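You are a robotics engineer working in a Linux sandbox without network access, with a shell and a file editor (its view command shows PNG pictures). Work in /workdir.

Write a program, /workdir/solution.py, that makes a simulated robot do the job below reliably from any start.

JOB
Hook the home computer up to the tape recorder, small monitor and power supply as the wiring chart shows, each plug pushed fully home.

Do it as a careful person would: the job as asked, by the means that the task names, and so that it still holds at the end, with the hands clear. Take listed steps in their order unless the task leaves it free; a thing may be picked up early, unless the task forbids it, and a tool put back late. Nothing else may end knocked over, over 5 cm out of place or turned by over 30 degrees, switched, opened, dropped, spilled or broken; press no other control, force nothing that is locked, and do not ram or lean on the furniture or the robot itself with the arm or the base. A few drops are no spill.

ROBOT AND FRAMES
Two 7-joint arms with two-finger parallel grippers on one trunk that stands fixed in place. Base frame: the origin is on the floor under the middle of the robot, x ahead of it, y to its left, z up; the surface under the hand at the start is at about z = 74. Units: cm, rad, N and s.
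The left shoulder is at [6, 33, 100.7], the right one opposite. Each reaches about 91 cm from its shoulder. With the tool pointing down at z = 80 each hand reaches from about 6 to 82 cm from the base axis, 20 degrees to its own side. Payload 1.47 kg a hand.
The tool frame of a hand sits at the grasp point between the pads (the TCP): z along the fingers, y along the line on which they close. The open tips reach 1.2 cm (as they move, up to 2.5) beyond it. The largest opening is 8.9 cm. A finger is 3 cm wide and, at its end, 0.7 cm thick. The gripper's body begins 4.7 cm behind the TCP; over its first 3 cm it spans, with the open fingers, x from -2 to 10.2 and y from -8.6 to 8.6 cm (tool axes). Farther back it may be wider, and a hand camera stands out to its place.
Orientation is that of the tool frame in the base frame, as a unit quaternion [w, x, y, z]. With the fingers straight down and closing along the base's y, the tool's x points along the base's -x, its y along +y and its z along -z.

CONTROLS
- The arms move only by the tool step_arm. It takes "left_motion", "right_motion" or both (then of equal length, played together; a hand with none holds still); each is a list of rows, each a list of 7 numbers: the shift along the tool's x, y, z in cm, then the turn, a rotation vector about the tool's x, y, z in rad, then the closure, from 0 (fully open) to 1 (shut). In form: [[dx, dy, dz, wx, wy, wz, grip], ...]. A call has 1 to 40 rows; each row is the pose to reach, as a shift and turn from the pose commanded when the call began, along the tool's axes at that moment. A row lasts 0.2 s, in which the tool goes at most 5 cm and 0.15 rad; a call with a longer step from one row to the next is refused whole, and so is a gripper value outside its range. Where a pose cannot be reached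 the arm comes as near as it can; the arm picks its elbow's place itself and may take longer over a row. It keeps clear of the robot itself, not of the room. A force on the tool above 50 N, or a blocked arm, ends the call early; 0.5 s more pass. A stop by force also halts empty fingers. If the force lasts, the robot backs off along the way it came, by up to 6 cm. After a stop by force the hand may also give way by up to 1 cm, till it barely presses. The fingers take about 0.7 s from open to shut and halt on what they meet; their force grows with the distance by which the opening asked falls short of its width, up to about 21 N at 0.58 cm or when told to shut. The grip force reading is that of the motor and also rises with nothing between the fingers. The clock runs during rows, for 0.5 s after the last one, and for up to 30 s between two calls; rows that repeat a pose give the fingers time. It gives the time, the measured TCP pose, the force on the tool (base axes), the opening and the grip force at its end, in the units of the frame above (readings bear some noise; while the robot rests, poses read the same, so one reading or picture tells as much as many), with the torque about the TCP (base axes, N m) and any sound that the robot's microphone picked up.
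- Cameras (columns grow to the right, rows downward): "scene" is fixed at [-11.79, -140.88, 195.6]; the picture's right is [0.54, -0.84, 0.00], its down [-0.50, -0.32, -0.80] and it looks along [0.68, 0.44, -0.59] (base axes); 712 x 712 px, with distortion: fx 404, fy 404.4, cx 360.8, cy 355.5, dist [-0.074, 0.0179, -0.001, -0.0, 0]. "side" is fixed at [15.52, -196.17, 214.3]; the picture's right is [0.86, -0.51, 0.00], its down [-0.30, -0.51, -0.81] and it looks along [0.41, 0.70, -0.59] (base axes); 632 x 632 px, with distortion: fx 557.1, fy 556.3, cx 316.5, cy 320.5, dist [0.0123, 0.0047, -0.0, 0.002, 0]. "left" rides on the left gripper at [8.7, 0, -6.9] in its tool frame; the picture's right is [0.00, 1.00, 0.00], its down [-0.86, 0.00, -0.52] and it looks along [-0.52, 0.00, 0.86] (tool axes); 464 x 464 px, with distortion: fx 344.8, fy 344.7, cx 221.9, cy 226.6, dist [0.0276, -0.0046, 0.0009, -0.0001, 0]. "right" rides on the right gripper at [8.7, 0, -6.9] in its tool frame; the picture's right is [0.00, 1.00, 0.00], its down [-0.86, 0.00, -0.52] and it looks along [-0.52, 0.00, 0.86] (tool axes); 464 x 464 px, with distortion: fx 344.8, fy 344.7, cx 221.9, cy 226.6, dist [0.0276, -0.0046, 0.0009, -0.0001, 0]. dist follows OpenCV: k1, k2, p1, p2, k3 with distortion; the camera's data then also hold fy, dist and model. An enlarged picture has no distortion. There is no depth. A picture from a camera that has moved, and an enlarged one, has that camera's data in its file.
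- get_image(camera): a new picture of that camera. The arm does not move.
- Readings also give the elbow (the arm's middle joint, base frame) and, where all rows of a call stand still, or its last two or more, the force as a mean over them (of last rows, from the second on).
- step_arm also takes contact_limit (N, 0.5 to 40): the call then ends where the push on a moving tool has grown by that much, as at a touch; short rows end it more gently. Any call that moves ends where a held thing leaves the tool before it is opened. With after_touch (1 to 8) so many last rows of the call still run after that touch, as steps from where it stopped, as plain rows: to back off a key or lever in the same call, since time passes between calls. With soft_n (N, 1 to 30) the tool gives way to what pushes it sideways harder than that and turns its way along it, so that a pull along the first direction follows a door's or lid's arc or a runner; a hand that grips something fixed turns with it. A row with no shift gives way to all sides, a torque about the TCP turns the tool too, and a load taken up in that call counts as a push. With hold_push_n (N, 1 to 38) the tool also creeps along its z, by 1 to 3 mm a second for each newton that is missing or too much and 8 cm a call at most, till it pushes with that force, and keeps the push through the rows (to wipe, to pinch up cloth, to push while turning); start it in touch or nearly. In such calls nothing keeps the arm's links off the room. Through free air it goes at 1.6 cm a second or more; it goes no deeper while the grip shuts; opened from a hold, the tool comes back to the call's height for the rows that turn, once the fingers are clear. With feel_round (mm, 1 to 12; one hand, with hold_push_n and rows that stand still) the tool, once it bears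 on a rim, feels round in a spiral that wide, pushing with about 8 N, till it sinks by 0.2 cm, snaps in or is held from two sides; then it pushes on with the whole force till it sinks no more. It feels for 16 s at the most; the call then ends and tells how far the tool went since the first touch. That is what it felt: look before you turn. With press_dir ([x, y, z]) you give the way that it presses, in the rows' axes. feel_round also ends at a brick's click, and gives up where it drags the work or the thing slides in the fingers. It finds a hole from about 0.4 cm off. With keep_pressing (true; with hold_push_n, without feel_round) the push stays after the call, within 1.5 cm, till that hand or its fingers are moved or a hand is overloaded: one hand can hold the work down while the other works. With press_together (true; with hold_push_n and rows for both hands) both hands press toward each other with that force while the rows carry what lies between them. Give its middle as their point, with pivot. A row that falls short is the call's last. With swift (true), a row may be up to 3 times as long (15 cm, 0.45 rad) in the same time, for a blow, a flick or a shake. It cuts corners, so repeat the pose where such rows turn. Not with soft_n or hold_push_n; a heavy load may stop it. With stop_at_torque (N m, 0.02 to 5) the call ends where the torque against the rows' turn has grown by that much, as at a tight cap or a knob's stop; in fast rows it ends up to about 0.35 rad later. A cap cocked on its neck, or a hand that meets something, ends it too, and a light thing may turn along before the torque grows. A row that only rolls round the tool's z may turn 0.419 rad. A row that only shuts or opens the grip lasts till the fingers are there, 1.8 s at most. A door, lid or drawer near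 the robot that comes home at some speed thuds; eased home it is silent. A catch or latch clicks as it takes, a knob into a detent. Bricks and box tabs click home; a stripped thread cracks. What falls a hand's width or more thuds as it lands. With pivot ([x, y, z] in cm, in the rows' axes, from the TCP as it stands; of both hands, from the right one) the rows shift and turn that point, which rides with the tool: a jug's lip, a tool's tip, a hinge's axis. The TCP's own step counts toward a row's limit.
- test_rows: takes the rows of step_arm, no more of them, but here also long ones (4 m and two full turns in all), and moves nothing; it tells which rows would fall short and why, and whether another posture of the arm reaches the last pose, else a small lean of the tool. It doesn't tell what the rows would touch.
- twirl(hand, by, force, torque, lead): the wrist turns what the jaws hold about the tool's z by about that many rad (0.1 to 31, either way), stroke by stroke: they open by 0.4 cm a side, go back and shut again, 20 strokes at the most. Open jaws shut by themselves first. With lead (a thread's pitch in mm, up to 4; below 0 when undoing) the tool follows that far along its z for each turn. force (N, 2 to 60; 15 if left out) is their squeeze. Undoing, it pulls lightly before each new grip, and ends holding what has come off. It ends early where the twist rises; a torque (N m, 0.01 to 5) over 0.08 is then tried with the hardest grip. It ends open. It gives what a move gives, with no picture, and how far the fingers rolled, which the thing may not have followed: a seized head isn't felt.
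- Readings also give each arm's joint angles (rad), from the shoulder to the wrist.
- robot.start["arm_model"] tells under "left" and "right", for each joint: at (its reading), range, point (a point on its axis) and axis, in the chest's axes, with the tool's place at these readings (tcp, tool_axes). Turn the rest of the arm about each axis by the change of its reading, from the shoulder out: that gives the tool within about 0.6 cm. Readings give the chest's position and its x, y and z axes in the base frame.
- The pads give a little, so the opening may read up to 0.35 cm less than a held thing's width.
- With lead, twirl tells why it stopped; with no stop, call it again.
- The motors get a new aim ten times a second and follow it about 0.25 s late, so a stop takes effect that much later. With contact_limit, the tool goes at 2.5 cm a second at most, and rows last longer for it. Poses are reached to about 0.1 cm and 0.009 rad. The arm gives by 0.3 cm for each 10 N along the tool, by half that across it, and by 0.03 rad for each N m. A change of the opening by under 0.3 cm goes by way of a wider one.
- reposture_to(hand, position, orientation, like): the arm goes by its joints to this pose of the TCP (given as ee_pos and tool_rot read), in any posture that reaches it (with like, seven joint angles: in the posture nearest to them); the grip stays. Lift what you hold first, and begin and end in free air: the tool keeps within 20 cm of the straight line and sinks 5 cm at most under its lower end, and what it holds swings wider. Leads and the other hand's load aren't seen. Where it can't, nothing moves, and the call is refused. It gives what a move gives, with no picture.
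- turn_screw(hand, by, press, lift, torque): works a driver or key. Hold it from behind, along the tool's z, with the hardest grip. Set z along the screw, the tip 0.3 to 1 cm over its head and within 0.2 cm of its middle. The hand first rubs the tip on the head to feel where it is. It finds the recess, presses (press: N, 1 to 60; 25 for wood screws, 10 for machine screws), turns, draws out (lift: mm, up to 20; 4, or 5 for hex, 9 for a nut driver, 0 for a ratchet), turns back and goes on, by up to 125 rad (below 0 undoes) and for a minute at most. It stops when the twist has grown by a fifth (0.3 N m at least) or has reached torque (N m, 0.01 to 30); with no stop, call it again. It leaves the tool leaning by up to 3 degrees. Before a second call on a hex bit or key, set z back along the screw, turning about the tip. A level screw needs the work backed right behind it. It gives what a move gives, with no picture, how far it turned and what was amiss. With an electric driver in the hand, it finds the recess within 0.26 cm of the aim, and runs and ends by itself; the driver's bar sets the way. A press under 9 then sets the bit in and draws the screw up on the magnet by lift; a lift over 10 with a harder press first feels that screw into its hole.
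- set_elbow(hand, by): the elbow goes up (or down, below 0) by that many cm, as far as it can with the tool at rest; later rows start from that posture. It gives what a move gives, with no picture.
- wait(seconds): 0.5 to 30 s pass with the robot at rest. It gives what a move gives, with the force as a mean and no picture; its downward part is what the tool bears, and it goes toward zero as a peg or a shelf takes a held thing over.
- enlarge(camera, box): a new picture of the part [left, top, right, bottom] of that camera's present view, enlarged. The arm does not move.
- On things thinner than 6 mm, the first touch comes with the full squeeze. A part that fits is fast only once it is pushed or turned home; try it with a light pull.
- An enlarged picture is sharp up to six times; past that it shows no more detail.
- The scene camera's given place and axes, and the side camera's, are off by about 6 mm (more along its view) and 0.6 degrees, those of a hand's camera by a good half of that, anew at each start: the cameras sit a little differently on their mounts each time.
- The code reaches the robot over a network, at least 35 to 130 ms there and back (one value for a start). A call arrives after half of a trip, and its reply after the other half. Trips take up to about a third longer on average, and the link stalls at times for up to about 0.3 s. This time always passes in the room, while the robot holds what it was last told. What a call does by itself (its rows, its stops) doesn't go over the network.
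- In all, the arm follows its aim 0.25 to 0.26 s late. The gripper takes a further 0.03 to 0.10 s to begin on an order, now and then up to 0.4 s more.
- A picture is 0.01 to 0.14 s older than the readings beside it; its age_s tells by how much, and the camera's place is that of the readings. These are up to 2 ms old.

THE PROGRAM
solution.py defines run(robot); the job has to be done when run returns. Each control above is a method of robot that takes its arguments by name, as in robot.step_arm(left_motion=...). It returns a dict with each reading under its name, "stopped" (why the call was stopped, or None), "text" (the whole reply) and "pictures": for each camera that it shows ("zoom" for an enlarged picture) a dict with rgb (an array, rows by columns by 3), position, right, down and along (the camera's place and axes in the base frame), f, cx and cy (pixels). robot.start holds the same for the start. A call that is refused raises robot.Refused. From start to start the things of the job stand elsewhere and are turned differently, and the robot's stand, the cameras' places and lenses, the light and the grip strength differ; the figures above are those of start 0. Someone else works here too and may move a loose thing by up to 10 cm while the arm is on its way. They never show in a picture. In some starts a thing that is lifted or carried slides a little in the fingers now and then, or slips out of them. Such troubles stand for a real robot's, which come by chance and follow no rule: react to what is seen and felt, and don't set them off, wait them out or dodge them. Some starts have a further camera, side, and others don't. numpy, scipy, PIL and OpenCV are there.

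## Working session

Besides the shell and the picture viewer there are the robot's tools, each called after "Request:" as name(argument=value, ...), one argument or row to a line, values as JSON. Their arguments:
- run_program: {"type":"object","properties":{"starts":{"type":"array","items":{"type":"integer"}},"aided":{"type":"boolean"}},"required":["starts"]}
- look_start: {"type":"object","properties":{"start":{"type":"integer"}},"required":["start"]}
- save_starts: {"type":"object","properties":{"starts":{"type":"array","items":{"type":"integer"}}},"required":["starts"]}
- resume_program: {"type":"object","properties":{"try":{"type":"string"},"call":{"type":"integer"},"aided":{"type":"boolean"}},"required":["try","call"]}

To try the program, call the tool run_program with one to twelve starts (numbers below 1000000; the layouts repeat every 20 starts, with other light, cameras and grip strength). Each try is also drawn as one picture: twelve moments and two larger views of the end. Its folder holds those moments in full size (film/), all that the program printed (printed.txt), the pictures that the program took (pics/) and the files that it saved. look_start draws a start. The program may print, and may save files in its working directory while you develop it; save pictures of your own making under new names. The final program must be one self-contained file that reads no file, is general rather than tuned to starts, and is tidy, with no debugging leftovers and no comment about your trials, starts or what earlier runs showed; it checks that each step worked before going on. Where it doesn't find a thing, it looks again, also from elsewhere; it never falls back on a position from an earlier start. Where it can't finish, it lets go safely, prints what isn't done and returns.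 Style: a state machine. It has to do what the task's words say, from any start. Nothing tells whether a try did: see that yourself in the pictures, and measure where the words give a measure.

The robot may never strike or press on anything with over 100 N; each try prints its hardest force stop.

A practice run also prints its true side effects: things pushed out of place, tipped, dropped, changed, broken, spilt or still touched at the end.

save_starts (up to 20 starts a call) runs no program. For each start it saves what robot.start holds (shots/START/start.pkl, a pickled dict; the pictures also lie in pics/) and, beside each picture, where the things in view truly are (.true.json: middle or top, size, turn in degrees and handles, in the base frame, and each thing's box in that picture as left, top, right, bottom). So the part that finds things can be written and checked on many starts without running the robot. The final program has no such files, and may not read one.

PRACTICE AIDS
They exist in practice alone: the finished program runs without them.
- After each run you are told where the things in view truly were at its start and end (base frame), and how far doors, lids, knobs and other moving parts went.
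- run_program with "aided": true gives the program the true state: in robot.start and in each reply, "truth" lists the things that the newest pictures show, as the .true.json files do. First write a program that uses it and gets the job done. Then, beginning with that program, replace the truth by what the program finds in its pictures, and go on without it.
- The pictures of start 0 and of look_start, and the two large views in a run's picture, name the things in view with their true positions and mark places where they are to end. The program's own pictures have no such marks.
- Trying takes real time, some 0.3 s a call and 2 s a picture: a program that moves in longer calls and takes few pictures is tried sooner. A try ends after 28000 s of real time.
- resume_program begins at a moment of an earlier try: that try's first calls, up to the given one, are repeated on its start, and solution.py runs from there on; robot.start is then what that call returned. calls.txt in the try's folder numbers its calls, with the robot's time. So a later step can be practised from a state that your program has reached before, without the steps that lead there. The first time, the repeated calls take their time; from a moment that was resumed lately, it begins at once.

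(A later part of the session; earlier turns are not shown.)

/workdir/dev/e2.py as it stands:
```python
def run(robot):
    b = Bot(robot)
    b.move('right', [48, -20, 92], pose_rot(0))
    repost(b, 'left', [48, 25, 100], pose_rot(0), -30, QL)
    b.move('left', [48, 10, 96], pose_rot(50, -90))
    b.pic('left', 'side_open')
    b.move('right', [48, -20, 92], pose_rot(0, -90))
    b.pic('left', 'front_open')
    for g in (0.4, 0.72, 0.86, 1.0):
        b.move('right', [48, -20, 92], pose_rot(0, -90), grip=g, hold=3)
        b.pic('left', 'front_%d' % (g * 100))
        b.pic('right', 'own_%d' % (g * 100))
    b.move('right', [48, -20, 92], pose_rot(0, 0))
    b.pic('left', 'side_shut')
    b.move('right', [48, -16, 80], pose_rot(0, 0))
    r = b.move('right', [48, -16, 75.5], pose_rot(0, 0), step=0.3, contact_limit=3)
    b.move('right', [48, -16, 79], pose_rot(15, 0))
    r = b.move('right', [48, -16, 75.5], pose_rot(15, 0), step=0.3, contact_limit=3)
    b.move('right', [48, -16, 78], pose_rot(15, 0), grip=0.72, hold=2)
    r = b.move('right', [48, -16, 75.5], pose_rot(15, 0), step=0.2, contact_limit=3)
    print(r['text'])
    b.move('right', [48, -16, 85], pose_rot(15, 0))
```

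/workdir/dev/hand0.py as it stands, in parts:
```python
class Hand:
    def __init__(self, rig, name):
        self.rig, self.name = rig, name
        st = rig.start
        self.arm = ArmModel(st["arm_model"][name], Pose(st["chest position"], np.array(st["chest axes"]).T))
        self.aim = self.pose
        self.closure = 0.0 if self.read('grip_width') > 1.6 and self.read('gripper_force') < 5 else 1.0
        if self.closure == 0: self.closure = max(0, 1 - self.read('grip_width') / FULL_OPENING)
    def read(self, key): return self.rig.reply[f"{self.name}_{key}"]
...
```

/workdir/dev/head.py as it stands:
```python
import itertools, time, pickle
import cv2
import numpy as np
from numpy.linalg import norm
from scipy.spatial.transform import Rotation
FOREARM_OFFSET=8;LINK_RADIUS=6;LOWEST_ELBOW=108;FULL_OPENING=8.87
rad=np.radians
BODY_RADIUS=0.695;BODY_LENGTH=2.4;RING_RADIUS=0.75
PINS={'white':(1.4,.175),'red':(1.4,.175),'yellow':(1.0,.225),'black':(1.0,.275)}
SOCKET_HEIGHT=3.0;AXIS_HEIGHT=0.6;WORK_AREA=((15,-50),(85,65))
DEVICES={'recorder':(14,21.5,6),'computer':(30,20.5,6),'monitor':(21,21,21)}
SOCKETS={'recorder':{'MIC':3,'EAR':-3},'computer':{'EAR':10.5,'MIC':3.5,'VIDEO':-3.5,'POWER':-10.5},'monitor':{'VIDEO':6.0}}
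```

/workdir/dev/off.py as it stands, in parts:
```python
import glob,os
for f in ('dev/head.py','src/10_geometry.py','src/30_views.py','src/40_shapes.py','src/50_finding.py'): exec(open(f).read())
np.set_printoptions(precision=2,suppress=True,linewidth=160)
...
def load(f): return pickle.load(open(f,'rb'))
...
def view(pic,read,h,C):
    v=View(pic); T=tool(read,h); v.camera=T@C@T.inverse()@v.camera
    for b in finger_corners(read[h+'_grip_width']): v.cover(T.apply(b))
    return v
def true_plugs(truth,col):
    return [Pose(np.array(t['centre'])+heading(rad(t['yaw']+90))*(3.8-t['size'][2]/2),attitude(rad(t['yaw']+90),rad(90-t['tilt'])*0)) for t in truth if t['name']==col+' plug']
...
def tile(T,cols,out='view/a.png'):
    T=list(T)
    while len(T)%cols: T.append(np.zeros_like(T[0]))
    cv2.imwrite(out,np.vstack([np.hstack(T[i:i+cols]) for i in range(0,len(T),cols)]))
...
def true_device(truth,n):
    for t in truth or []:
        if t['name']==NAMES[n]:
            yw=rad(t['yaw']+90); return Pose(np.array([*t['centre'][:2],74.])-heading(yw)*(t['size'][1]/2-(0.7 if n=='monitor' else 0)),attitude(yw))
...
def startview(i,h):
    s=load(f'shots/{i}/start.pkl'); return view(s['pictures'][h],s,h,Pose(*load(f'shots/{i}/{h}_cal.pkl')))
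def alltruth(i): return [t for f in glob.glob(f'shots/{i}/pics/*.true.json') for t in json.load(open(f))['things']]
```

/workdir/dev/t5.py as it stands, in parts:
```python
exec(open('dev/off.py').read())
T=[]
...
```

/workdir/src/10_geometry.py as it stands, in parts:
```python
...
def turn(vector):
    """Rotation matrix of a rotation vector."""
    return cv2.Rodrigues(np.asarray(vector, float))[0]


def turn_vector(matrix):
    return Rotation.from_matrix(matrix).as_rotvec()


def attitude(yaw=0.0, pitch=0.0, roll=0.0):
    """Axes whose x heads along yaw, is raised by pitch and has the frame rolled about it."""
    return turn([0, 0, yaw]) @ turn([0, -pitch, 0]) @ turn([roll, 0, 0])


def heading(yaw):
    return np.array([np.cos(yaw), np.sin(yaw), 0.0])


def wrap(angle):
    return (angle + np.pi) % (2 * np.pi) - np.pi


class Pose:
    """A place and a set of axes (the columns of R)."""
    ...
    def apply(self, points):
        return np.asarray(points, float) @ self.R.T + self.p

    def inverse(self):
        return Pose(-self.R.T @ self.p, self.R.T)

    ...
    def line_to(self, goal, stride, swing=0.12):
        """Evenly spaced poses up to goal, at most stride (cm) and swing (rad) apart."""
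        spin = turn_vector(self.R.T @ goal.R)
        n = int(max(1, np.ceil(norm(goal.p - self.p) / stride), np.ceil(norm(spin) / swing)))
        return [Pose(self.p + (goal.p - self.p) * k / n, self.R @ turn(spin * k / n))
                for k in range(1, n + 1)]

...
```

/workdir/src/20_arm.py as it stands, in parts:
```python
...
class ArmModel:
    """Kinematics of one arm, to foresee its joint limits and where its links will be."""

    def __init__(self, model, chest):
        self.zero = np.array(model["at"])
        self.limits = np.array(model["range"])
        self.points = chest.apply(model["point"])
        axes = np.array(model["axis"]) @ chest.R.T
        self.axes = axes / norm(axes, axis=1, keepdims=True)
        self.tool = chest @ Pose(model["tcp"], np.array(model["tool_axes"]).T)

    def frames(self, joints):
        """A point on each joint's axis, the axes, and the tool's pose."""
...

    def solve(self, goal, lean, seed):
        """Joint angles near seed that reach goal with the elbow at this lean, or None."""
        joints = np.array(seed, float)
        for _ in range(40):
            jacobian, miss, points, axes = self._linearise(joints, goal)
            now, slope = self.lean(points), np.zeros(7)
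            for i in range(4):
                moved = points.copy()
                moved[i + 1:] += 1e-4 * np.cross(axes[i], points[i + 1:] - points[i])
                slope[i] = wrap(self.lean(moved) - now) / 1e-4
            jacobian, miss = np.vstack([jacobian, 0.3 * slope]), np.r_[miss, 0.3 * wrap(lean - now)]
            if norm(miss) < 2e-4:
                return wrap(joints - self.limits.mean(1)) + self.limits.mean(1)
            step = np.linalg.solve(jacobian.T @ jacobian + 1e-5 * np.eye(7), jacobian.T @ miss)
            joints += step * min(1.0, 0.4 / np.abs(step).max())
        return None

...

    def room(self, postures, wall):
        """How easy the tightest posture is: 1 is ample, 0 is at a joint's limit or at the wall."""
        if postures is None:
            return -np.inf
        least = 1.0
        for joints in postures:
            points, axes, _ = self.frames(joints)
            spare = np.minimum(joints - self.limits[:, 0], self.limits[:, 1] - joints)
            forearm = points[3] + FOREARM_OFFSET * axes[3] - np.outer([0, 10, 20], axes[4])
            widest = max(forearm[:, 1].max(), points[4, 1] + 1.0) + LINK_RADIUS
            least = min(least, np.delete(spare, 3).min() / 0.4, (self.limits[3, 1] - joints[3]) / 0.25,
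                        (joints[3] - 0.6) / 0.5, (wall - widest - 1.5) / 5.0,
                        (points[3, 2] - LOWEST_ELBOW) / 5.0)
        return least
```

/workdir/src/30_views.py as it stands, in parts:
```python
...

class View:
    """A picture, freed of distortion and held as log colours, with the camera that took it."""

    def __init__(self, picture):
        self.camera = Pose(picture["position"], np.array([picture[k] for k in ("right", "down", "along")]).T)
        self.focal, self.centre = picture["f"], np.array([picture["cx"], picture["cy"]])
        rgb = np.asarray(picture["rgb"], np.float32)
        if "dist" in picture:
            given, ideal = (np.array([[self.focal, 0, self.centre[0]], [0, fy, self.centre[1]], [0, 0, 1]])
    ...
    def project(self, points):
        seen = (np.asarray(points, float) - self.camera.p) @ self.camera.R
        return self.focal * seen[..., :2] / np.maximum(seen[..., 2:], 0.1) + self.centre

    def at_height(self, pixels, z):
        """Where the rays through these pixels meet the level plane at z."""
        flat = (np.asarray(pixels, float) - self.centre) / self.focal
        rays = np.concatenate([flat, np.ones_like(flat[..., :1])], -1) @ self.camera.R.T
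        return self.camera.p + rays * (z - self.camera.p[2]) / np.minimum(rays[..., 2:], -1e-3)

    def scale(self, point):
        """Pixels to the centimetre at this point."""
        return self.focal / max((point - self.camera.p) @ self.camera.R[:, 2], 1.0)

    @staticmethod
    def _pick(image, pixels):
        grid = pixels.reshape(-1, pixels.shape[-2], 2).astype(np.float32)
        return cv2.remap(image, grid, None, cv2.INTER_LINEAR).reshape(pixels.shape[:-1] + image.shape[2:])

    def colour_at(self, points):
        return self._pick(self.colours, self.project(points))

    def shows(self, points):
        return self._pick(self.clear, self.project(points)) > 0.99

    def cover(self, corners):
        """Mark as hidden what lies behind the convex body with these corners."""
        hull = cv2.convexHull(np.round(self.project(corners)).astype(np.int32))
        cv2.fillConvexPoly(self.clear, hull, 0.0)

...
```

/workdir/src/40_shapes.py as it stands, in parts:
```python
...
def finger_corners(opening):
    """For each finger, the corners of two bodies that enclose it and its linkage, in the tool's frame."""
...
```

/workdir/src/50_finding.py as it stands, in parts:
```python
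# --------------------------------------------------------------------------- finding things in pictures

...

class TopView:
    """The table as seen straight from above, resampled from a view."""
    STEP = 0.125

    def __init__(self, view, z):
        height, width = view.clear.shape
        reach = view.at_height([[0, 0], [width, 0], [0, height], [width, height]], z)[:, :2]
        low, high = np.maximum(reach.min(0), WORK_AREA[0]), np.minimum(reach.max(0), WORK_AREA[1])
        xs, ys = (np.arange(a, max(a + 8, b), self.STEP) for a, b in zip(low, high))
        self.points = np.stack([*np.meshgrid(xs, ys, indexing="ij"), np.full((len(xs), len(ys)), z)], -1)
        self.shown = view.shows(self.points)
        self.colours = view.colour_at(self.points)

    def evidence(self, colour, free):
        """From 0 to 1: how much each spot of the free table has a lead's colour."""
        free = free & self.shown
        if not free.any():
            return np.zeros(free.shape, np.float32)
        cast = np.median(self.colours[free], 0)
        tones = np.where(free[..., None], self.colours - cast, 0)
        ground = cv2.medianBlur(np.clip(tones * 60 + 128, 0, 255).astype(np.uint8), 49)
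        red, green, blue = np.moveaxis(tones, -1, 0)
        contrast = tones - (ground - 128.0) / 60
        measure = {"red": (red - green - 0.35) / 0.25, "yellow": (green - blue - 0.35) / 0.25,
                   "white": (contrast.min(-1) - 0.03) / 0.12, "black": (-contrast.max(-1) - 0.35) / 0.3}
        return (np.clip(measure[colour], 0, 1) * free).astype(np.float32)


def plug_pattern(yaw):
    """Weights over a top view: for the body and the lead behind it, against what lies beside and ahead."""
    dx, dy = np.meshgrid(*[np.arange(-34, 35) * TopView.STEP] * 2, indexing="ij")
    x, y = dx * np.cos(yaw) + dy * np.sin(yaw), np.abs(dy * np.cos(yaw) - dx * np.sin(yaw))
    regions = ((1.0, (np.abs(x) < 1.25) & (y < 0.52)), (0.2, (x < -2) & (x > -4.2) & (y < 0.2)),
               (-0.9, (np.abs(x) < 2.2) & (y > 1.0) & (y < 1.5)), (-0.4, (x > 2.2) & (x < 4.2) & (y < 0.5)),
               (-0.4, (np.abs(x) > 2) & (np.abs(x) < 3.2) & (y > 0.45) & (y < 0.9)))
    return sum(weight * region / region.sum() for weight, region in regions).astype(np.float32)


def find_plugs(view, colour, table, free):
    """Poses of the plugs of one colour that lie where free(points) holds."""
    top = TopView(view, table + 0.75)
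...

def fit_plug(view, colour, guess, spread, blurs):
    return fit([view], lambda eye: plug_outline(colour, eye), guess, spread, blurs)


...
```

```bash
cd /workdir && python3 - <<'E'
s=open('src/50_finding.py').read()
a=s.index('class TopView'); b=s.index('def fit_plug')
s=s[:a]+'''class TopView:
    """The free part of the table as seen straight from above, resampled from a view."""
    STEP = 0.125

    def __init__(self, view, z, is_free):
        height, width = view.clear.shape
        reach = view.at_height([[0, 0], [width, 0], [0, height], [width, height]], z)[:, :2]
        self.low, high = np.maximum(reach.min(0), WORK_AREA[0]), np.minimum(reach.max(0), WORK_AREA[1])
        xs, ys = (np.arange(a, max(a + 8, b), self.STEP) for a, b in zip(self.low, high))
        self.view = view
        self.points = np.stack([*np.meshgrid(xs, ys, indexing="ij"), np.full((len(xs), len(ys)), z)], -1)
        self.free = view.shows(self.points) & is_free(self.points)
        colours = view.colour_at(self.points)
        cast = np.median(colours[self.free], 0) if self.free.any() else 0.0
        self.tones = np.where(self.free[..., None], colours - cast, 0).astype(np.float32)
        weight = cv2.GaussianBlur(self.free.astype(np.float32), (0, 0), 8)[..., None]
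        filled = np.where(self.free[..., None], self.tones, cv2.GaussianBlur(self.tones, (0, 0), 8) / (weight + 1e-4))
        ground = cv2.medianBlur(np.clip(filled * 60 + 128, 0, 255).astype(np.uint8), 41)
        self.contrast = self.tones - (ground - 128.0) / 60

    def evidence(self, colour):
        """From 0 to 1: how much each spot has a lead's colour."""
        red, green, blue = np.moveaxis(self.tones, -1, 0)
        plain = np.clip((0.45 - np.ptp(self.tones, axis=-1)) / 0.15, 0, 1)
        measure = {"red": (red - green - 0.4) / 0.25, "yellow": (green - blue - 0.4) / 0.25,
                   "white": (self.contrast.mean(-1) - 0.03) / 0.1 * plain,
                   "black": (-self.contrast.mean(-1) - 0.4) / 0.3 * plain}[colour]
        return (np.clip(measure, 0, 1) * self.free).astype(np.float32)

    def plug_likeness(self, evidence, middles, yaws):
        """How much each place shows a full body with nothing beside or ahead of it and a lead behind."""
        ahead, left = np.c_[np.cos(yaws), np.sin(yaws)], np.c_[-np.sin(yaws), np.cos(yaws)]
        slant = (middles - self.view.camera.p)[:, :2] / (self.view.camera.p[2] - middles[:, 2:])
        wider = np.hypot(1, (slant * left).sum(1))[:, None]
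        longer = 0.6 * np.abs((slant * ahead).sum(1))[:, None]

        def patch(x_range, y_range, end=0):
            xs, ys = (grid.ravel() for grid in np.meshgrid(np.linspace(*x_range, 5), np.linspace(*y_range, 5)))
            spots = middles[:, None, :2] + (xs + end * longer)[..., None] * ahead[:, None] \\
                + (ys * wider)[..., None] * left[:, None]
            return pick(evidence, (spots - self.low)[..., ::-1] / self.STEP).reshape(-1, 5, 5)

        body = [patch(xs, (-0.4, 0.4)) for xs in ((0.4, 1.2), (-1.2, -0.4))]
        body += [patch((-1, 1), (0.3 * side, 0.5 * side)) for side in (1, -1)]
        around = [patch(xs, (near * side, (near + 0.3) * side), end).mean((1, 2)) for side in (1, -1)
                  for xs, near, end in (((1.7, 2.4), 0.5, 1), ((-1, 1), 1.0, 0), ((-2.8, -1.9), 0.65, -1))]
        around.append(patch((3.1, 4.3), (-0.5, 0.5)).max(1).mean(1))
        lead = patch((-4.3, -2.2), (-0.4, 0.4)).max(1).mean(1)
        return np.min([part.mean((1, 2)) for part in body], 0) - 0.3 * np.max(around, 0) \\
            - np.mean(around, 0) - 0.4 * (1 - lead)

    def plugs(self, colour):
        """The poses of the plugs of one colour that lie here, each with its likeness."""
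        evidence = self.evidence(colour)
        blobs, found = cv2.GaussianBlur(evidence, (0, 0), 0.55 / self.STEP), []
        steps = np.arange(-0.6, 0.7, 0.15)
        trials = np.array(list(itertools.product(steps, steps, [0], np.radians(np.arange(-180, 180, 10)))))
        for _ in range(8):
            peak = np.unravel_index(np.argmax(blobs), blobs.shape)
            if blobs[peak] < 0.4:
                break
            middles = self.points[peak] + trials[:, :3]
            likeness = self.plug_likeness(evidence, middles, trials[:, 3])
            blobs[norm(self.points - self.points[peak], axis=-1) < 1.5] = 0
            k = np.argmax(likeness)
            guess = Pose(middles[k] + 1.3 * heading(trials[k, 3]), attitude(trials[k, 3]))
            if likeness[k] > 0.0 and all(norm(guess.p - other.p) > 1.2 for other, *_ in found):
                pose, match = fit_plug(self.view, colour, guess, [0.25, 0.12, 0, 0.1, 0, 0], [0.12, 0.05])
                found.append((pose, likeness[k], match))
        return found


'''+s[b:]
open('src/50_finding.py','w').write(s)
s=open('src/30_views.py').read()
a=s.index('    @staticmethod\n    def _pick'); b=s.index('    def colour_at')
s=s[:a]+s[b:]
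s=s.replace('self._pick(','pick(').replace('class View:','''def pick(image, pixels):
    """The image's values at these (column, row) places; zero outside it."""
    grid = pixels.reshape(-1, pixels.shape[-2], 2).astype(np.float32)
    return cv2.remap(image, grid, None, cv2.INTER_LINEAR).reshape(pixels.shape[:-1] + image.shape[2:])


class View:''')
open('src/30_views.py','w').write(s)
E
cat > dev/t6.py <<'E'
exec(open('dev/off.py').read())
good=[];bad=[];miss=[]; t0=time.time()
for i in range(20):
    TR=alltruth(i); D=true_device(TR,'supply'); fx=(D.p[0] if D else 70)-3; M=true_device(TR,'monitor')
    free=lambda P:(P[...,0]<fx)&(P[...,1]<(D.p[1] if D else -11.5)+60.5)&((M.inverse().apply(P)[...,0]<-1.5) if M else True)
    for h in ('left','right'):
        v=startview(i,h); top=TopView(v,74.6,free)
        for col in PINS:
            F=top.plugs(col); G=true_plugs(TR,col)
            for P,s,m in F:
                g=min(G,key=lambda g:norm(g.p-P.p)) if G else None
                if g and norm(g.p-P.p)<1 and abs(wrap(g.yaw-P.yaw))<.3: good.append([list(PINS).index(col),m,s,*g.inverse().apply(P.p)[:2],np.degrees(wrap(P.yaw-g.yaw))])
                else: bad.append((round(s,2),round(m,2),i,h[0],col,P.p[:2].round().tolist(),round(np.degrees(P.yaw)),round(norm(g.p-P.p),1)))
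            done=[]
            for g in G:
                if v.shows(g.apply([[1.5,0,0],[-5,0,0]])).all() and g.p[0]<fx and not any(norm(g.p-f[0].p)<1 for f in F) and not any(norm(g.p-d)<1 for d in done): miss.append((i,h[0],col,g.p[:2].round().tolist())); done.append(g.p)
good=np.array(good); print(time.time()-t0)
for k,c in enumerate(PINS):
    g=good[good[:,0]==k]; print(c,len(g),'match',np.percentile(g[:,1],[0,10,50]),'score',np.sort(g[:,2])[[0,1,2,3,len(g)//2]],'err',g[:,3:].mean(0),g[:,3:].std(0),np.abs(g[:,3:]).max(0))
print(len(bad),str(sorted(bad,reverse=True)[:14]).replace('np.float64','').replace('np.float32',''),'\nmiss',miss[:12])
E
python3 dev/t6.py
```

```text
107.35111141204834
white 40 match [0.27 0.29 0.35] score [0.45 0.49 0.6  0.69 0.97] err [-0.03 -0.07 -0.45] [0.13 0.14 1.22] [0.27 0.35 3.41]
red 47 match [0.28 0.35 0.39] score [0.59 0.59 0.59 0.64 0.97] err [-0.17 -0.03 -0.23] [0.15 0.13 1.94] [0.48 0.34 7.2 ]
yellow 46 match [0.28 0.32 0.36] score [0.43 0.63 0.63 0.73 0.98] err [-0.14 -0.01  0.73] [0.12 0.13 1.5 ] [0.36 0.48 4.07]
black 28 match [0.38 0.44 0.49] score [0.22 0.26 0.36 0.37 0.6 ] err [-0.18 -0.03 -0.55] [0.18 0.16 3.21] [ 0.8   0.49 12.56]
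140 [((0.88), 0.23, 11, 'l', 'white', [41.0, 2.0], -85, (30.0)), ((0.84), 0.18, 0, 'l', 'white', [40.0, -4.0], -85, (31.5)), ((0.71), 0.18, 11, 'l', 'white', [40.0, 37.0], 93, (18.1)), ((0.69), 0.18, 6, 'r', 'white', [35.0, 11.0], -165, (25.8)), ((0.67), 0.18, 2, 'l', 'white', [43.0, -1.0], -23, (23.6)), ((0.63), 0.29, 12, 'r', 'yellow', [44.0, 6.0], -7, (1.2)), ((0.63), 0.16, 9, 'l', 'white', [40.0, 18.0], -91, (20.0)), ((0.61), 0.17, 11, 'l', 'white', [40.0, 23.0], -95, (20.3)), ((0.61), 0.13, 5, 'l', 'white', [40.0, 37.0], 91, (19.4)), ((0.59), 0.41, 15, 'r', 'black', [56.0, 6.0], -44, (1.0)), ((0.58), 0.21, 10, 'r', 'black', [39.0, -22.0], 91, (32.6)), ((0.58), 0.19, 11, 'r', 'white', [41.0, 25.0], 70, (19.7)), ((0.57), 0.24, 10, 'r', 'black', [39.0, 21.0], 90, (31.3)), ((0.56), 0.15, 11, 'r', 'white', [40.0, 6.0], 91, (28.0))] 
miss [(11, 'l', 'white', [61.0, 25.0]), (12, 'r', 'yellow', [45.0, 6.0])]
```

```bash
cd /workdir && python3 - <<'E'
s=open('src/50_finding.py').read()
a=s.index('        weight = cv2.GaussianBlur(self.free'); b=s.index('    def evidence')
s=s[:a]+'''        light, disc = self.tones.mean(-1), cv2.getStructuringElement(cv2.MORPH_ELLIPSE, (21, 21))
        ground = (cv2.medianBlur(np.clip(light * 60 + 128.5, 0, 255).astype(np.uint8), 41) - 128.0) / 60
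        self.lighter = light - np.maximum(ground, cv2.morphologyEx(light, cv2.MORPH_OPEN, disc))
        self.darker = np.minimum(ground, cv2.morphologyEx(light, cv2.MORPH_CLOSE, disc)) - light

'''+s[b:]
s=s.replace("(self.contrast.mean(-1) - 0.03) / 0.1 * plain","(self.lighter - 0.04) / 0.1 * plain").replace("(-self.contrast.mean(-1) - 0.4) / 0.3 * plain","(self.darker - 0.3) / 0.3 * plain")
open('src/50_finding.py','w').write(s)
E
python3 dev/t6.py; cat > dev/t5.py <<'E'
exec(open('dev/off.py').read())
T=[];T2=[]
for i,h,col in [(k,'right','black') for k in (0,2,3,6,9,13,15,17)]+[(k,'left','white') for k in (3,6,11,17)]:
    v=startview(i,h); TR=alltruth(i); D=true_device(TR,'supply'); fx=(D.p[0] if D else 70)-3
    top=TopView(v,74.6,lambda P:P[...,0]<fx); g=true_plugs(TR,col)[0]; e=top.evidence(col)
    c=((g.apply([-1.4,0,0])[:2]-top.low)/.125).astype(int)
    def cut(a): return cv2.resize(cv2.getRectSubPix(a.astype(np.float32),(72,72),(float(c[1]),float(c[0])))[::-1,::-1],None,fx=3,fy=3)
    T.append(np.vstack([np.clip(cut(np.exp(top.tones)*130)[...,::-1],0,255),np.repeat(cut(e*255)[...,None],3,2)]).astype(np.uint8))
tile(T,6)
E
python3 dev/t5.py
```

```text
148.9593460559845
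white 41 match [0.27 0.31 0.35] score [0.42 0.49 0.57 0.6  0.95] err [-0.02 -0.07 -0.36] [0.14 0.14 1.22] [0.3  0.35 3.38]
red 47 match [0.28 0.35 0.39] score [0.59 0.59 0.59 0.64 0.97] err [-0.17 -0.03 -0.23] [0.15 0.13 1.94] [0.48 0.34 7.2 ]
yellow 46 match [0.28 0.32 0.36] score [0.43 0.63 0.63 0.73 0.98] err [-0.14 -0.01  0.73] [0.12 0.13 1.5 ] [0.36 0.48 4.07]
black 29 match [0.37 0.44 0.49] score [0.22 0.25 0.49 0.51 0.67] err [-0.17 -0.05 -0.47] [0.14 0.17 3.15] [ 0.51  0.55 12.26]
164 [((0.79), 0.28, 3, 'l', 'black', [66.0, 41.0], 86, (40.9)), ((0.79), 0.09, 15, 'l', 'white', [30.0, 43.0], 91, (14.9)), ((0.77), 0.27, 10, 'r', 'black', [66.0, -38.0], -80, (38.1)), ((0.74), 0.37, 10, 'l', 'black', [39.0, -3.0], -85, (23.0)), ((0.72), 0.18, 11, 'l', 'white', [40.0, 24.0], -92, (20.3)), ((0.69), 0.14, 5, 'l', 'white', [41.0, 36.0], 84, (18.8)), ((0.63), 0.29, 12, 'r', 'yellow', [44.0, 6.0], -7, (1.2)), ((0.63), 0.09, 15, 'l', 'white', [31.0, 33.0], -86, (18.9)), ((0.61), 0.21, 11, 'r', 'black', [38.0, 19.0], -104, (31.1)), ((0.61), 0.16, 11, 'l', 'white', [41.0, 37.0], 83, (17.4)), ((0.59), 0.27, 10, 'r', 'black', [39.0, -21.0], 104, (31.7)), ((0.59), 0.22, 1, 'r', 'black', [54.0, -35.0], -98, (34.9)), ((0.56), 0.15, 2, 'r', 'black', [43.0, -31.0], -100, (31.4)), ((0.55), 0.19, 14, 'r', 'black', [51.0, -35.0], -100, (36.0))] 
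miss [(10, 'r', 'black', [62.0, 0.0]), (12, 'r', 'yellow', [45.0, 6.0])]
```

View /workdir/view/a.png

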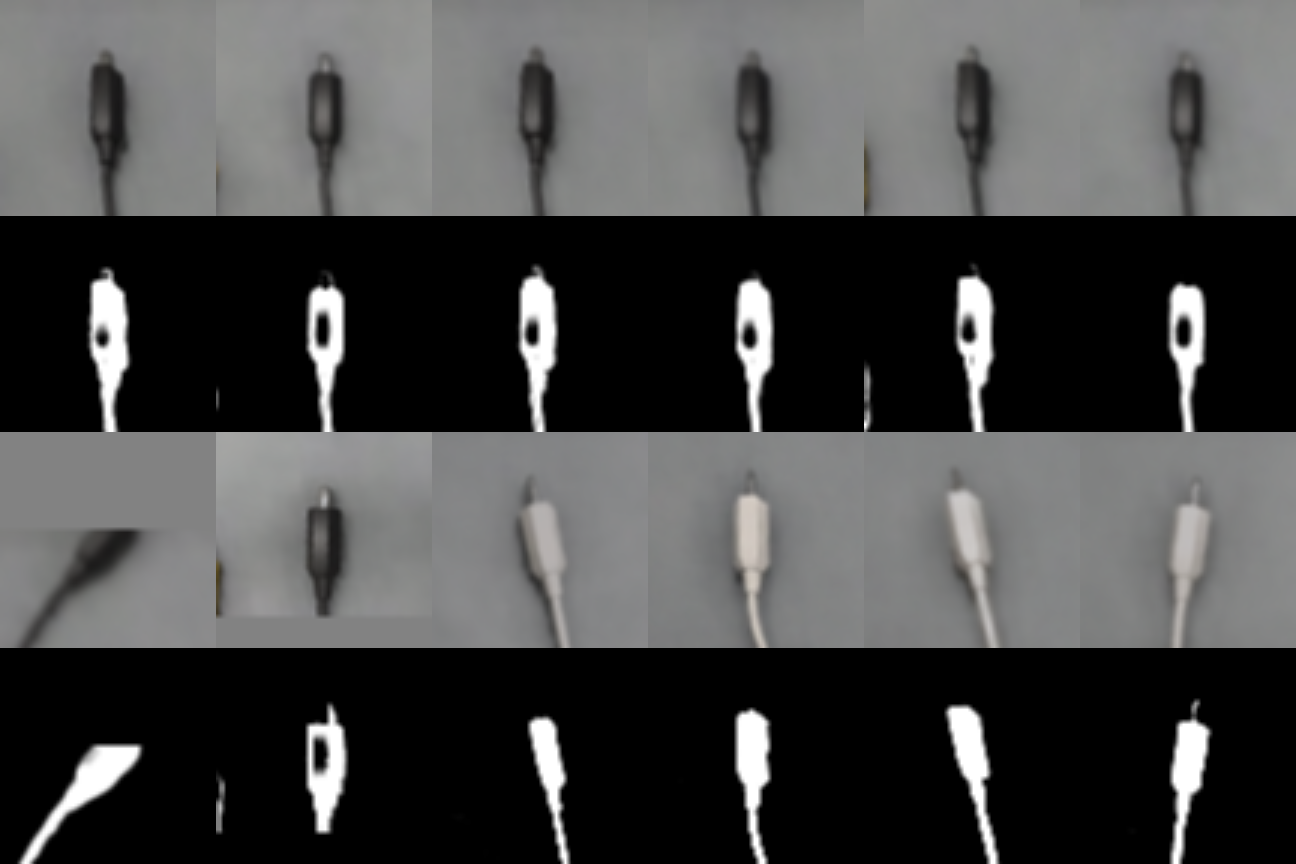

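```bash
cd /workdir && python3 - <<'E'
s=open('src/50_finding.py').read()
s=s.replace('''        self.free = view.shows(self.points) & is_free(self.points)
''','''        shown = view.shows(self.points)
        self.free = shown & is_free(self.points)
''').replace("np.where(self.free[..., None], colours - cast, 0)","np.where(shown[..., None], colours - cast, 0)")
s=s.replace("        ground = (cv2.medianBlur(np.clip(light * 60 + 128.5, 0, 255).astype(np.uint8), 41) - 128.0) / 60","        self.ground = ((cv2.medianBlur(np.clip(light * 60 + 128.5, 0, 255).astype(np.uint8), 41) - 128.0) / 60).astype(np.float32)").replace("np.maximum(ground,","np.maximum(self.ground,").replace("np.minimum(ground,","np.minimum(self.ground,")
s=s.replace('''        return (np.clip(measure, 0, 1) * self.free).astype(np.float32)''','''        evidence = (np.clip(measure, 0, 1) * self.free).astype(np.float32)
        return cv2.morphologyEx(evidence, cv2.MORPH_CLOSE, cv2.getStructuringElement(cv2.MORPH_ELLIPSE, (7, 7)))''')
s=s.replace("def patch(x_range, y_range, end=0):","def patch(x_range, y_range, end=0, image=evidence):").replace("return pick(evidence, (spots","return pick(image, (spots")
s=s.replace('''        return np.min([part.mean((1, 2)) for part in body], 0) - 0.3 * np.max(around, 0) \\
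            - np.mean(around, 0) - 0.4 * (1 - lead)''','''        step = np.abs(np.subtract(*(patch((-1, 1), (1.3 * side, 2.0 * side), image=self.ground).mean((1, 2)) for side in (1, -1))))
        return np.min([part.mean((1, 2)) for part in body], 0) - 0.3 * np.max(around, 0) \\
            - np.mean(around, 0) - 0.4 * (1 - lead) - 1.5 * np.maximum(step - 0.08, 0)''')
s=s.replace("if likeness[k] > 0.0 and","if likeness[k] > 0.2 and")
open('src/50_finding.py','w').write(s)
E
sed -i 's/else 70)-3;/else 70)-1.5;/; s/\[:14\]/[:9]/' dev/t6.py; python3 dev/t6.py
```

```text
150.02063941955566
white 41 match [0.27 0.31 0.35] score [0.42 0.47 0.57 0.72 0.95] err [-0.02 -0.07 -0.33] [0.14 0.14 1.23] [0.3  0.35 3.38]
red 47 match [0.28 0.36 0.39] score [0.59 0.6  0.65 0.7  0.97] err [-0.17 -0.02 -0.03] [0.14 0.13 1.85] [0.48 0.3  6.77]
yellow 46 match [0.28 0.32 0.36] score [0.51 0.67 0.73 0.75 0.98] err [-0.15 -0.01  0.73] [0.11 0.13 1.51] [0.36 0.47 4.07]
black 30 match [0.37 0.38 0.49] score [0.37 0.52 0.55 0.57 1.  ] err [-0.23 -0.03 -0.34] [0.22 0.15 3.3 ] [ 0.96  0.47 12.55]
57 [((0.64), 0.48, 16, 'r', 'black', [36.0, 4.0], -174, (2.8)), ((0.64), 0.29, 12, 'r', 'yellow', [44.0, 6.0], -7, (1.2)), ((0.64), 0.16, 15, 'l', 'white', [53.0, 8.0], -40, (27.6)), ((0.61), 0.4, 17, 'r', 'yellow', [40.0, 11.0], 177, (3.0)), ((0.57), 0.35, 14, 'r', 'yellow', [35.0, 3.0], -160, (2.6)), ((0.56), 0.37, 17, 'r', 'black', [42.0, 6.0], 178, (3.0)), ((0.56), 0.2, 11, 'r', 'black', [35.0, 13.0], -122, (30.3)), ((0.55), 0.34, 16, 'r', 'yellow', [37.0, -13.0], -159, (2.9)), ((0.54), 0.17, 11, 'r', 'white', [29.0, 16.0], -175, (32.7))] 
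miss [(12, 'r', 'yellow', [45.0, 6.0]), (15, 'r', 'black', [57.0, 5.0])]
```

```bash
cd /workdir && ls runs/007_start17/pics | head -8; df -h /workdir | tail -1; cat > src/00_head.py <<'E'
"""Wires the home computer to the tape recorder, the monitor and the power supply.

The hand cameras find the devices and the plugs by fitting their outlines to the pictures. Each plug
is gripped from above and behind, shown to the camera together with its socket, and pushed in by
small corrected steps till it snaps home. Units are cm, rad and N.
"""
import itertools
from collections import Counter, namedtuple
from enum import Enum, auto

import cv2
import numpy as np
from numpy import radians
from numpy.linalg import norm
from scipy.spatial.transform import Rotation

# The wiring chart, in the order of the work: the power goes in last.
Link = namedtuple("Link", "colour device label")
CHART = [Link("white", "recorder", "EAR"), Link("white", "computer", "EAR"),
         Link("red", "recorder", "MIC"), Link("red", "computer", "MIC"),
         Link("yellow", "computer", "VIDEO"), Link("yellow", "monitor", "VIDEO"),
         Link("black", "computer", "POWER")]

# The devices: width, depth and height, and how far left of the front's middle each socket lies.
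DEVICES = {"recorder": (14.0, 21.5, 6.0), "computer": (30.0, 20.5, 6.0), "monitor": (21.0, 21.0, 21.0)}
SOCKETS = {"recorder": {"MIC": 3.0, "EAR": -3.0},
           "computer": {"EAR": 10.5, "MIC": 3.5, "VIDEO": -3.5, "POWER": -10.5},
           "monitor": {"VIDEO": 6.0}}
SOCKET_HEIGHT = 3.0
RING_RADIUS = 0.75

# The plugs: length and radius of each pin, and the six-sided body that they share.
PINS = {"white": (1.4, 0.175), "red": (1.4, 0.175), "yellow": (1.0, 0.225), "black": (1.0, 0.275)}
BODY_RADIUS = 0.7
BODY_LENGTH = 2.4
AXIS_HEIGHT = 0.6

# The robot.
ROUGH_TABLE_HEIGHT = 74.0
WORK_AREA = ((15.0, -50.0), (85.0, 65.0))
FULL_OPENING = 8.87
FINGER_REACH = 2.5
FINGER_HALF_WIDTH = 1.5
FOREARM_OFFSET = 8.0
LINK_RADIUS = 6.0
LOWEST_ELBOW = 108.0


E
cat > src/60_hand.py <<'E'
# --------------------------------------------------------------------------- the hands

class Hand:
    """One arm with its gripper and its camera. All hands share the robot's latest readings."""

    def __init__(self, robot, name, readings):
        self.robot, self.name, self.readings = robot, name, readings
        self.side = 1 if name == "left" else -1
        chest = Pose(readings["chest position"], np.array(readings["chest axes"]).T)
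        self.arm = ArmModel(readings["arm_model"][name], chest, self.side)
        self.aim, self.closure = self.pose, 0.0
        self.mount_error = Pose(np.zeros(3), np.eye(3))
        self.lens = self._raw_view(readings["pictures"][name])

    @property
    def pose(self):
        w, x, y, z = self.readings[f"{self.name}_tool_rot"]
        return Pose(self.readings[f"{self.name}_ee_pos"], Rotation.from_quat([x, y, z, w]).as_matrix())

    @property
    def force(self):
        return np.array(self.readings[f"{self.name}_ft_force"])

    @property
    def joints(self):
        return np.array(self.readings[f"{self.name}_joint angles"])

    @property
    def opening(self):
        return self.readings[f"{self.name}_grip_width"]

    def move(self, *goals, stride=3.0, rest=0, guard=None):
        """Go through goals in straight lines; guard (N) stops at a touch. Tells whether it got there."""
        poses = [self.aim]
        for goal in goals or [self.aim]:
            poses += poses[-1].line_to(goal, stride)
        poses = poses[1:] + poses[-1:] * rest
        options = {} if guard is None else {"contact_limit": guard}
        for first in range(0, len(poses), 40):
            part, back = poses[first:first + 40], self.aim.inverse()
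            rows = [[*map(float, step.p), *map(float, turn_vector(step.R)), self.closure]
                    for step in (back @ pose for pose in part)]
            self.readings.update(self.robot.step_arm(**{f"{self.name}_motion": rows}, **options))
            self.aim, load = part[-1], norm(self.force)
            if self.readings["stopped"] or norm(self.pose.p - self.aim.p) > 0.5 + 0.07 * load \
                    or norm(turn_vector(self.pose.R.T @ self.aim.R)) > 0.04 + 0.003 * load:
                self.aim = self.pose
                return False
        return True

    def set_opening(self, opening):
        self.closure = float(np.clip(1 - opening / FULL_OPENING, 0, 1))
        self.move(rest=3)

    def corrected(self, goal, gain=1.0):
        """The aim that takes up the difference between goal and where the tool has come to rest."""
        spin = turn_vector(goal.R @ self.pose.R.T)
        return Pose(self.aim.p + gain * (goal.p - self.pose.p), turn(0.7 * gain * spin) @ self.aim.R)

    def settle(self, goal, tolerance):
        for _ in range(3):
            if norm(goal.p - self.pose.p) < tolerance:
                break
            self.move(self.corrected(goal, 0.8), rest=1)

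    def swing(self, goal, joints):
        """Go by the joints to goal, in this posture. Tells whether it got there."""
        x, y, z, w = map(float, Rotation.from_matrix(goal.R).as_quat())
        try:
            self.readings.update(self.robot.reposture_to(
                hand=self.name, position=goal.p.tolist(), orientation=[w, x, y, z], like=joints.tolist()))
        except self.robot.Refused:
            return False
        arrived = not self.readings["stopped"] and norm(self.pose.p - goal.p) < 0.5
        self.aim = goal if arrived else self.pose
        return arrived

    def _raw_view(self, picture):
        """The picture with its camera in the tool's frame, at the place that the robot gives."""
        view = View(picture)
        view.camera = self.pose.inverse() @ view.camera
        return view

    def view(self, picture):
        """The picture with its camera at the true place, and the fingers marked as hiding the rest."""
        view = self._raw_view(picture)
        view.camera = self.mount_error @ view.camera
        for corners in finger_corners(self.opening):
            view.cover(corners)
        view.camera = self.pose @ view.camera
        return view

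    def calibrate(self, picture):
        """Find how the camera sits on its mount from where it shows the open fingertips."""
        views = [self.lens, self._raw_view(picture)]
        seen, match = fit(views, finger_outline, Pose(np.zeros(3), np.eye(3)),
                          [0.25, 0.25, 0.3, 0.005, 0.005, 0.005], [0.2, 0.08, 0.03])
        if match > 0.45:
            self.mount_error = seen.inverse()
        return match > 0.45

    def picture(self):
        return self.robot.get_image(camera=self.name)["pictures"][self.name]

    def look(self):
        return self.view(self.picture())

    def zoom(self, point, radius):
        """An enlarged view of what lies within radius of point."""
        point = (self.pose @ self.mount_error).inverse().apply(point)
        size = self.lens.clear.shape[0] - 1
        half = int(np.clip(radius * self.lens.scale(point), size / 12, size / 2))
        column, row = (int(np.clip(value, half, size - half)) for value in self.lens.project(point))
        reply = self.robot.enlarge(camera=self.name, box=[column - half, row - half, column + half, row + half])
        return self.view(reply["pictures"]["zoom"])


E
python3 - <<'E'
s=open('/workdir/src/20_arm.py').read()
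s=s.replace("def __init__(self, model, chest):\n","def __init__(self, model, chest, side):\n        self.side = side\n")
s=s.replace('''    def solve(self, goal, lean, seed):
        """Joint angles near seed that reach goal with the elbow at this lean, or None."""
        joints = np.array(seed, float)
''','''    def solve(self, goal, lean):
        """Joint angles that reach goal with the elbow at this lean, or None."""
        inward = -self.side * np.sign(lean)
        joints = np.array([-0.9 * inward, -0.6, 0.9 * inward, 2.3, 0.6 * inward, 0.8, 2.8 * inward])
''')
a=s.index('    def room(self')
s=s[:a]+'''    def spare(self, joints):
        """How far a posture is from the joints' limits: 1 is ample, 0 is at a limit."""
        left = np.minimum(joints - self.limits[:, 0], self.limits[:, 1] - joints)
        return min(np.delete(left, 3).min() / 0.4, (self.limits[3, 1] - joints[3]) / 0.25, (joints[3] - 0.6) / 0.5)

    def links(self, joints):
        """Points along the middle of the arm from the elbow to the gripper, and the tool's pose."""
        points, axes, tool = self.frames(joints)
        forearm = points[3] + FOREARM_OFFSET * axes[3] - np.outer([0, 10, 20], axes[4])
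        return np.vstack([points[3], forearm, points[4], tool.apply([0, 0, -13])]), tool


'''
open('/workdir/src/20_arm.py','w').write(s)
s=open('/workdir/src/40_shapes.py').read()
s+='''def gripper_hull(opening):
    """Points on the outside of the gripper, in the tool's frame: fingers, knuckles, body, camera."""
    finger, knuckle = opening / 2 + 0.8, 5.3 + 0.37 * opening
    bodies = [([-1.5, -finger, -1.0], [1.5, finger, FINGER_REACH]), ([-1.5, -knuckle, -7.7], [1.5, knuckle, -3.5]),
              ([-2.5, -5.3, -15.0], [2.5, 5.3, -7.7]), ([-5.5, -2.5, -12.5], [-3.2, 2.5, -8.3]),
              ([2.5, -2.5, -10.0], [10.2, 2.5, -4.7])]
    return np.vstack([list(itertools.product(*np.linspace(low, high, 3).T)) for low, high in bodies])


'''
open('/workdir/src/40_shapes.py','w').write(s)
E
python3 - <<'E'
import pickle,numpy as np
for f in ('src/00_head.py','src/10_geometry.py','src/20_arm.py'): exec(open('/workdir/'+f).read())
s=pickle.load(open('/workdir/shots/0/start.pkl','rb'))
for h,sd in (('left',1),('right',-1)):
    A=ArmModel(s['arm_model'][h],Pose(s['chest position'],np.array(s['chest axes']).T),sd)
    P,ax,T=A.frames(s[h+'_joint angles']); print(h,P.round(1).tolist(),T.p.round(1),A.limits.round(2).tolist()); print(A.links(np.array(s[h+'_joint angles']))[0].round(1).tolist())
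for i in range(20):
    s=pickle.load(open(f'/workdir/shots/{i}/start.pkl','rb')); print(i,s['left_ee_pos'],s['left_joint angles'][6],s['right_ee_pos'],s['right_joint angles'][6],end=' | ' if i%2==0 else '\n')
E
```

```text
000_left.json
000_left.png
000_right.json
000_right.png
000_scene.json
000_scene.png
000_side.json
000_side.png
/dev/vda        252G  1.6G   80G   2% /
left [[6.0, 33.0, 100.7], [6.0, 33.0, 100.7], [-3.8, 37.7, 127.9], [0.8, 36.1, 129.9], [33.6, 24.5, 134.7], [33.6, 24.5, 134.7], [40.8, 22.0, 125.0]] [ 40.7  22.  110.1] [[-3.05, 3.05], [-2.02, 2.06], [-3.05, 3.05], [-0.05, 3.16], [-3.05, 3.05], [-1.66, 3.11], [-3.05, 3.05]]
[[0.8, 36.1, 129.9], [3.5, 43.6, 129.6], [12.9, 40.2, 128.7], [22.3, 36.8, 127.9], [33.6, 24.5, 134.7], [40.7, 22.0, 123.1]]
right [[6.0, -33.0, 100.7], [6.0, -33.0, 100.7], [3.3, -34.8, 129.8], [7.8, -32.2, 130.4], [38.3, -15.0, 127.2], [38.3, -15.0, 127.2], [44.9, -11.3, 117.5]] [ 44.9 -11.3 102.5] [[-3.05, 3.05], [-2.02, 2.06], [-3.05, 3.05], [-0.05, 3.16], [-3.05, 3.05], [-1.66, 3.11], [-3.05, 3.05]]
[[7.8, -32.2, 130.4], [3.9, -25.3, 130.5], [-4.4, -30.0, 133.6], [-12.7, -34.6, 136.7], [38.3, -15.0, 127.2], [44.9, -11.3, 115.5]]
0 [40.75, 21.92, 110.08] -2.794 [44.88, -11.3, 102.51] -2.625 | 1 [40.54, 30.43, 105.66] 2.864 [45.37, -9.19, 104.94] -2.602
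2 [38.64, 25.45, 109.76] -2.871 [38.69, -6.06, 105.13] -2.456 | 3 [54.24, 36.01, 100.51] 2.77 [44.93, -11.1, 105.45] -2.621
4 [49.98, 40.17, 106.72] 2.218 [44.67, -12.1, 101.54] -2.621 | 5 [45.19, 28.69, 104.17] -2.953 [45.73, -7.03, 100.79] -2.562
6 [46.0, 28.02, 102.26] -2.962 [45.38, -9.18, 104.48] -2.602 | 7 [39.6, 23.92, 110.21] -2.84 [45.31, -9.47, 101.88] -2.608
8 [51.24, 40.34, 100.41] 2.962 [54.24, -3.19, 103.97] -2.47 | 9 [41.38, 20.72, 101.9] -2.782 [44.35, -13.22, 104.35] -2.597
10 [39.57, 24.01, 111.19] -2.829 [38.77, -5.51, 109.27] -2.452 | 11 [38.4, 25.81, 106.1] -2.883 [38.89, -4.51, 108.57] -2.435
12 [48.45, 40.02, 101.88] 2.597 [38.55, -6.9, 109.74] -2.466 | 13 [40.95, 38.63, 105.72] 2.662 [46.26, -0.11, 100.26] -2.435
14 [39.38, 24.32, 109.58] -2.841 [44.47, -12.83, 100.47] -2.623 | 15 [37.03, 37.32, 107.25] 2.709 [38.93, -4.33, 108.48] -2.431
16 [36.45, 39.03, 109.92] 2.513 [46.12, -3.86, 101.22] -2.505 | 17 [41.71, 30.3, 106.17] -2.906 [50.3, -3.13, 102.02] -2.487
18 [38.13, 26.2, 110.23] -2.918 [38.96, -3.85, 108.98] -2.423 | 19 [41.84, 28.67, 101.63] 2.885 [38.53, -7.09, 109.02] -2.473
```

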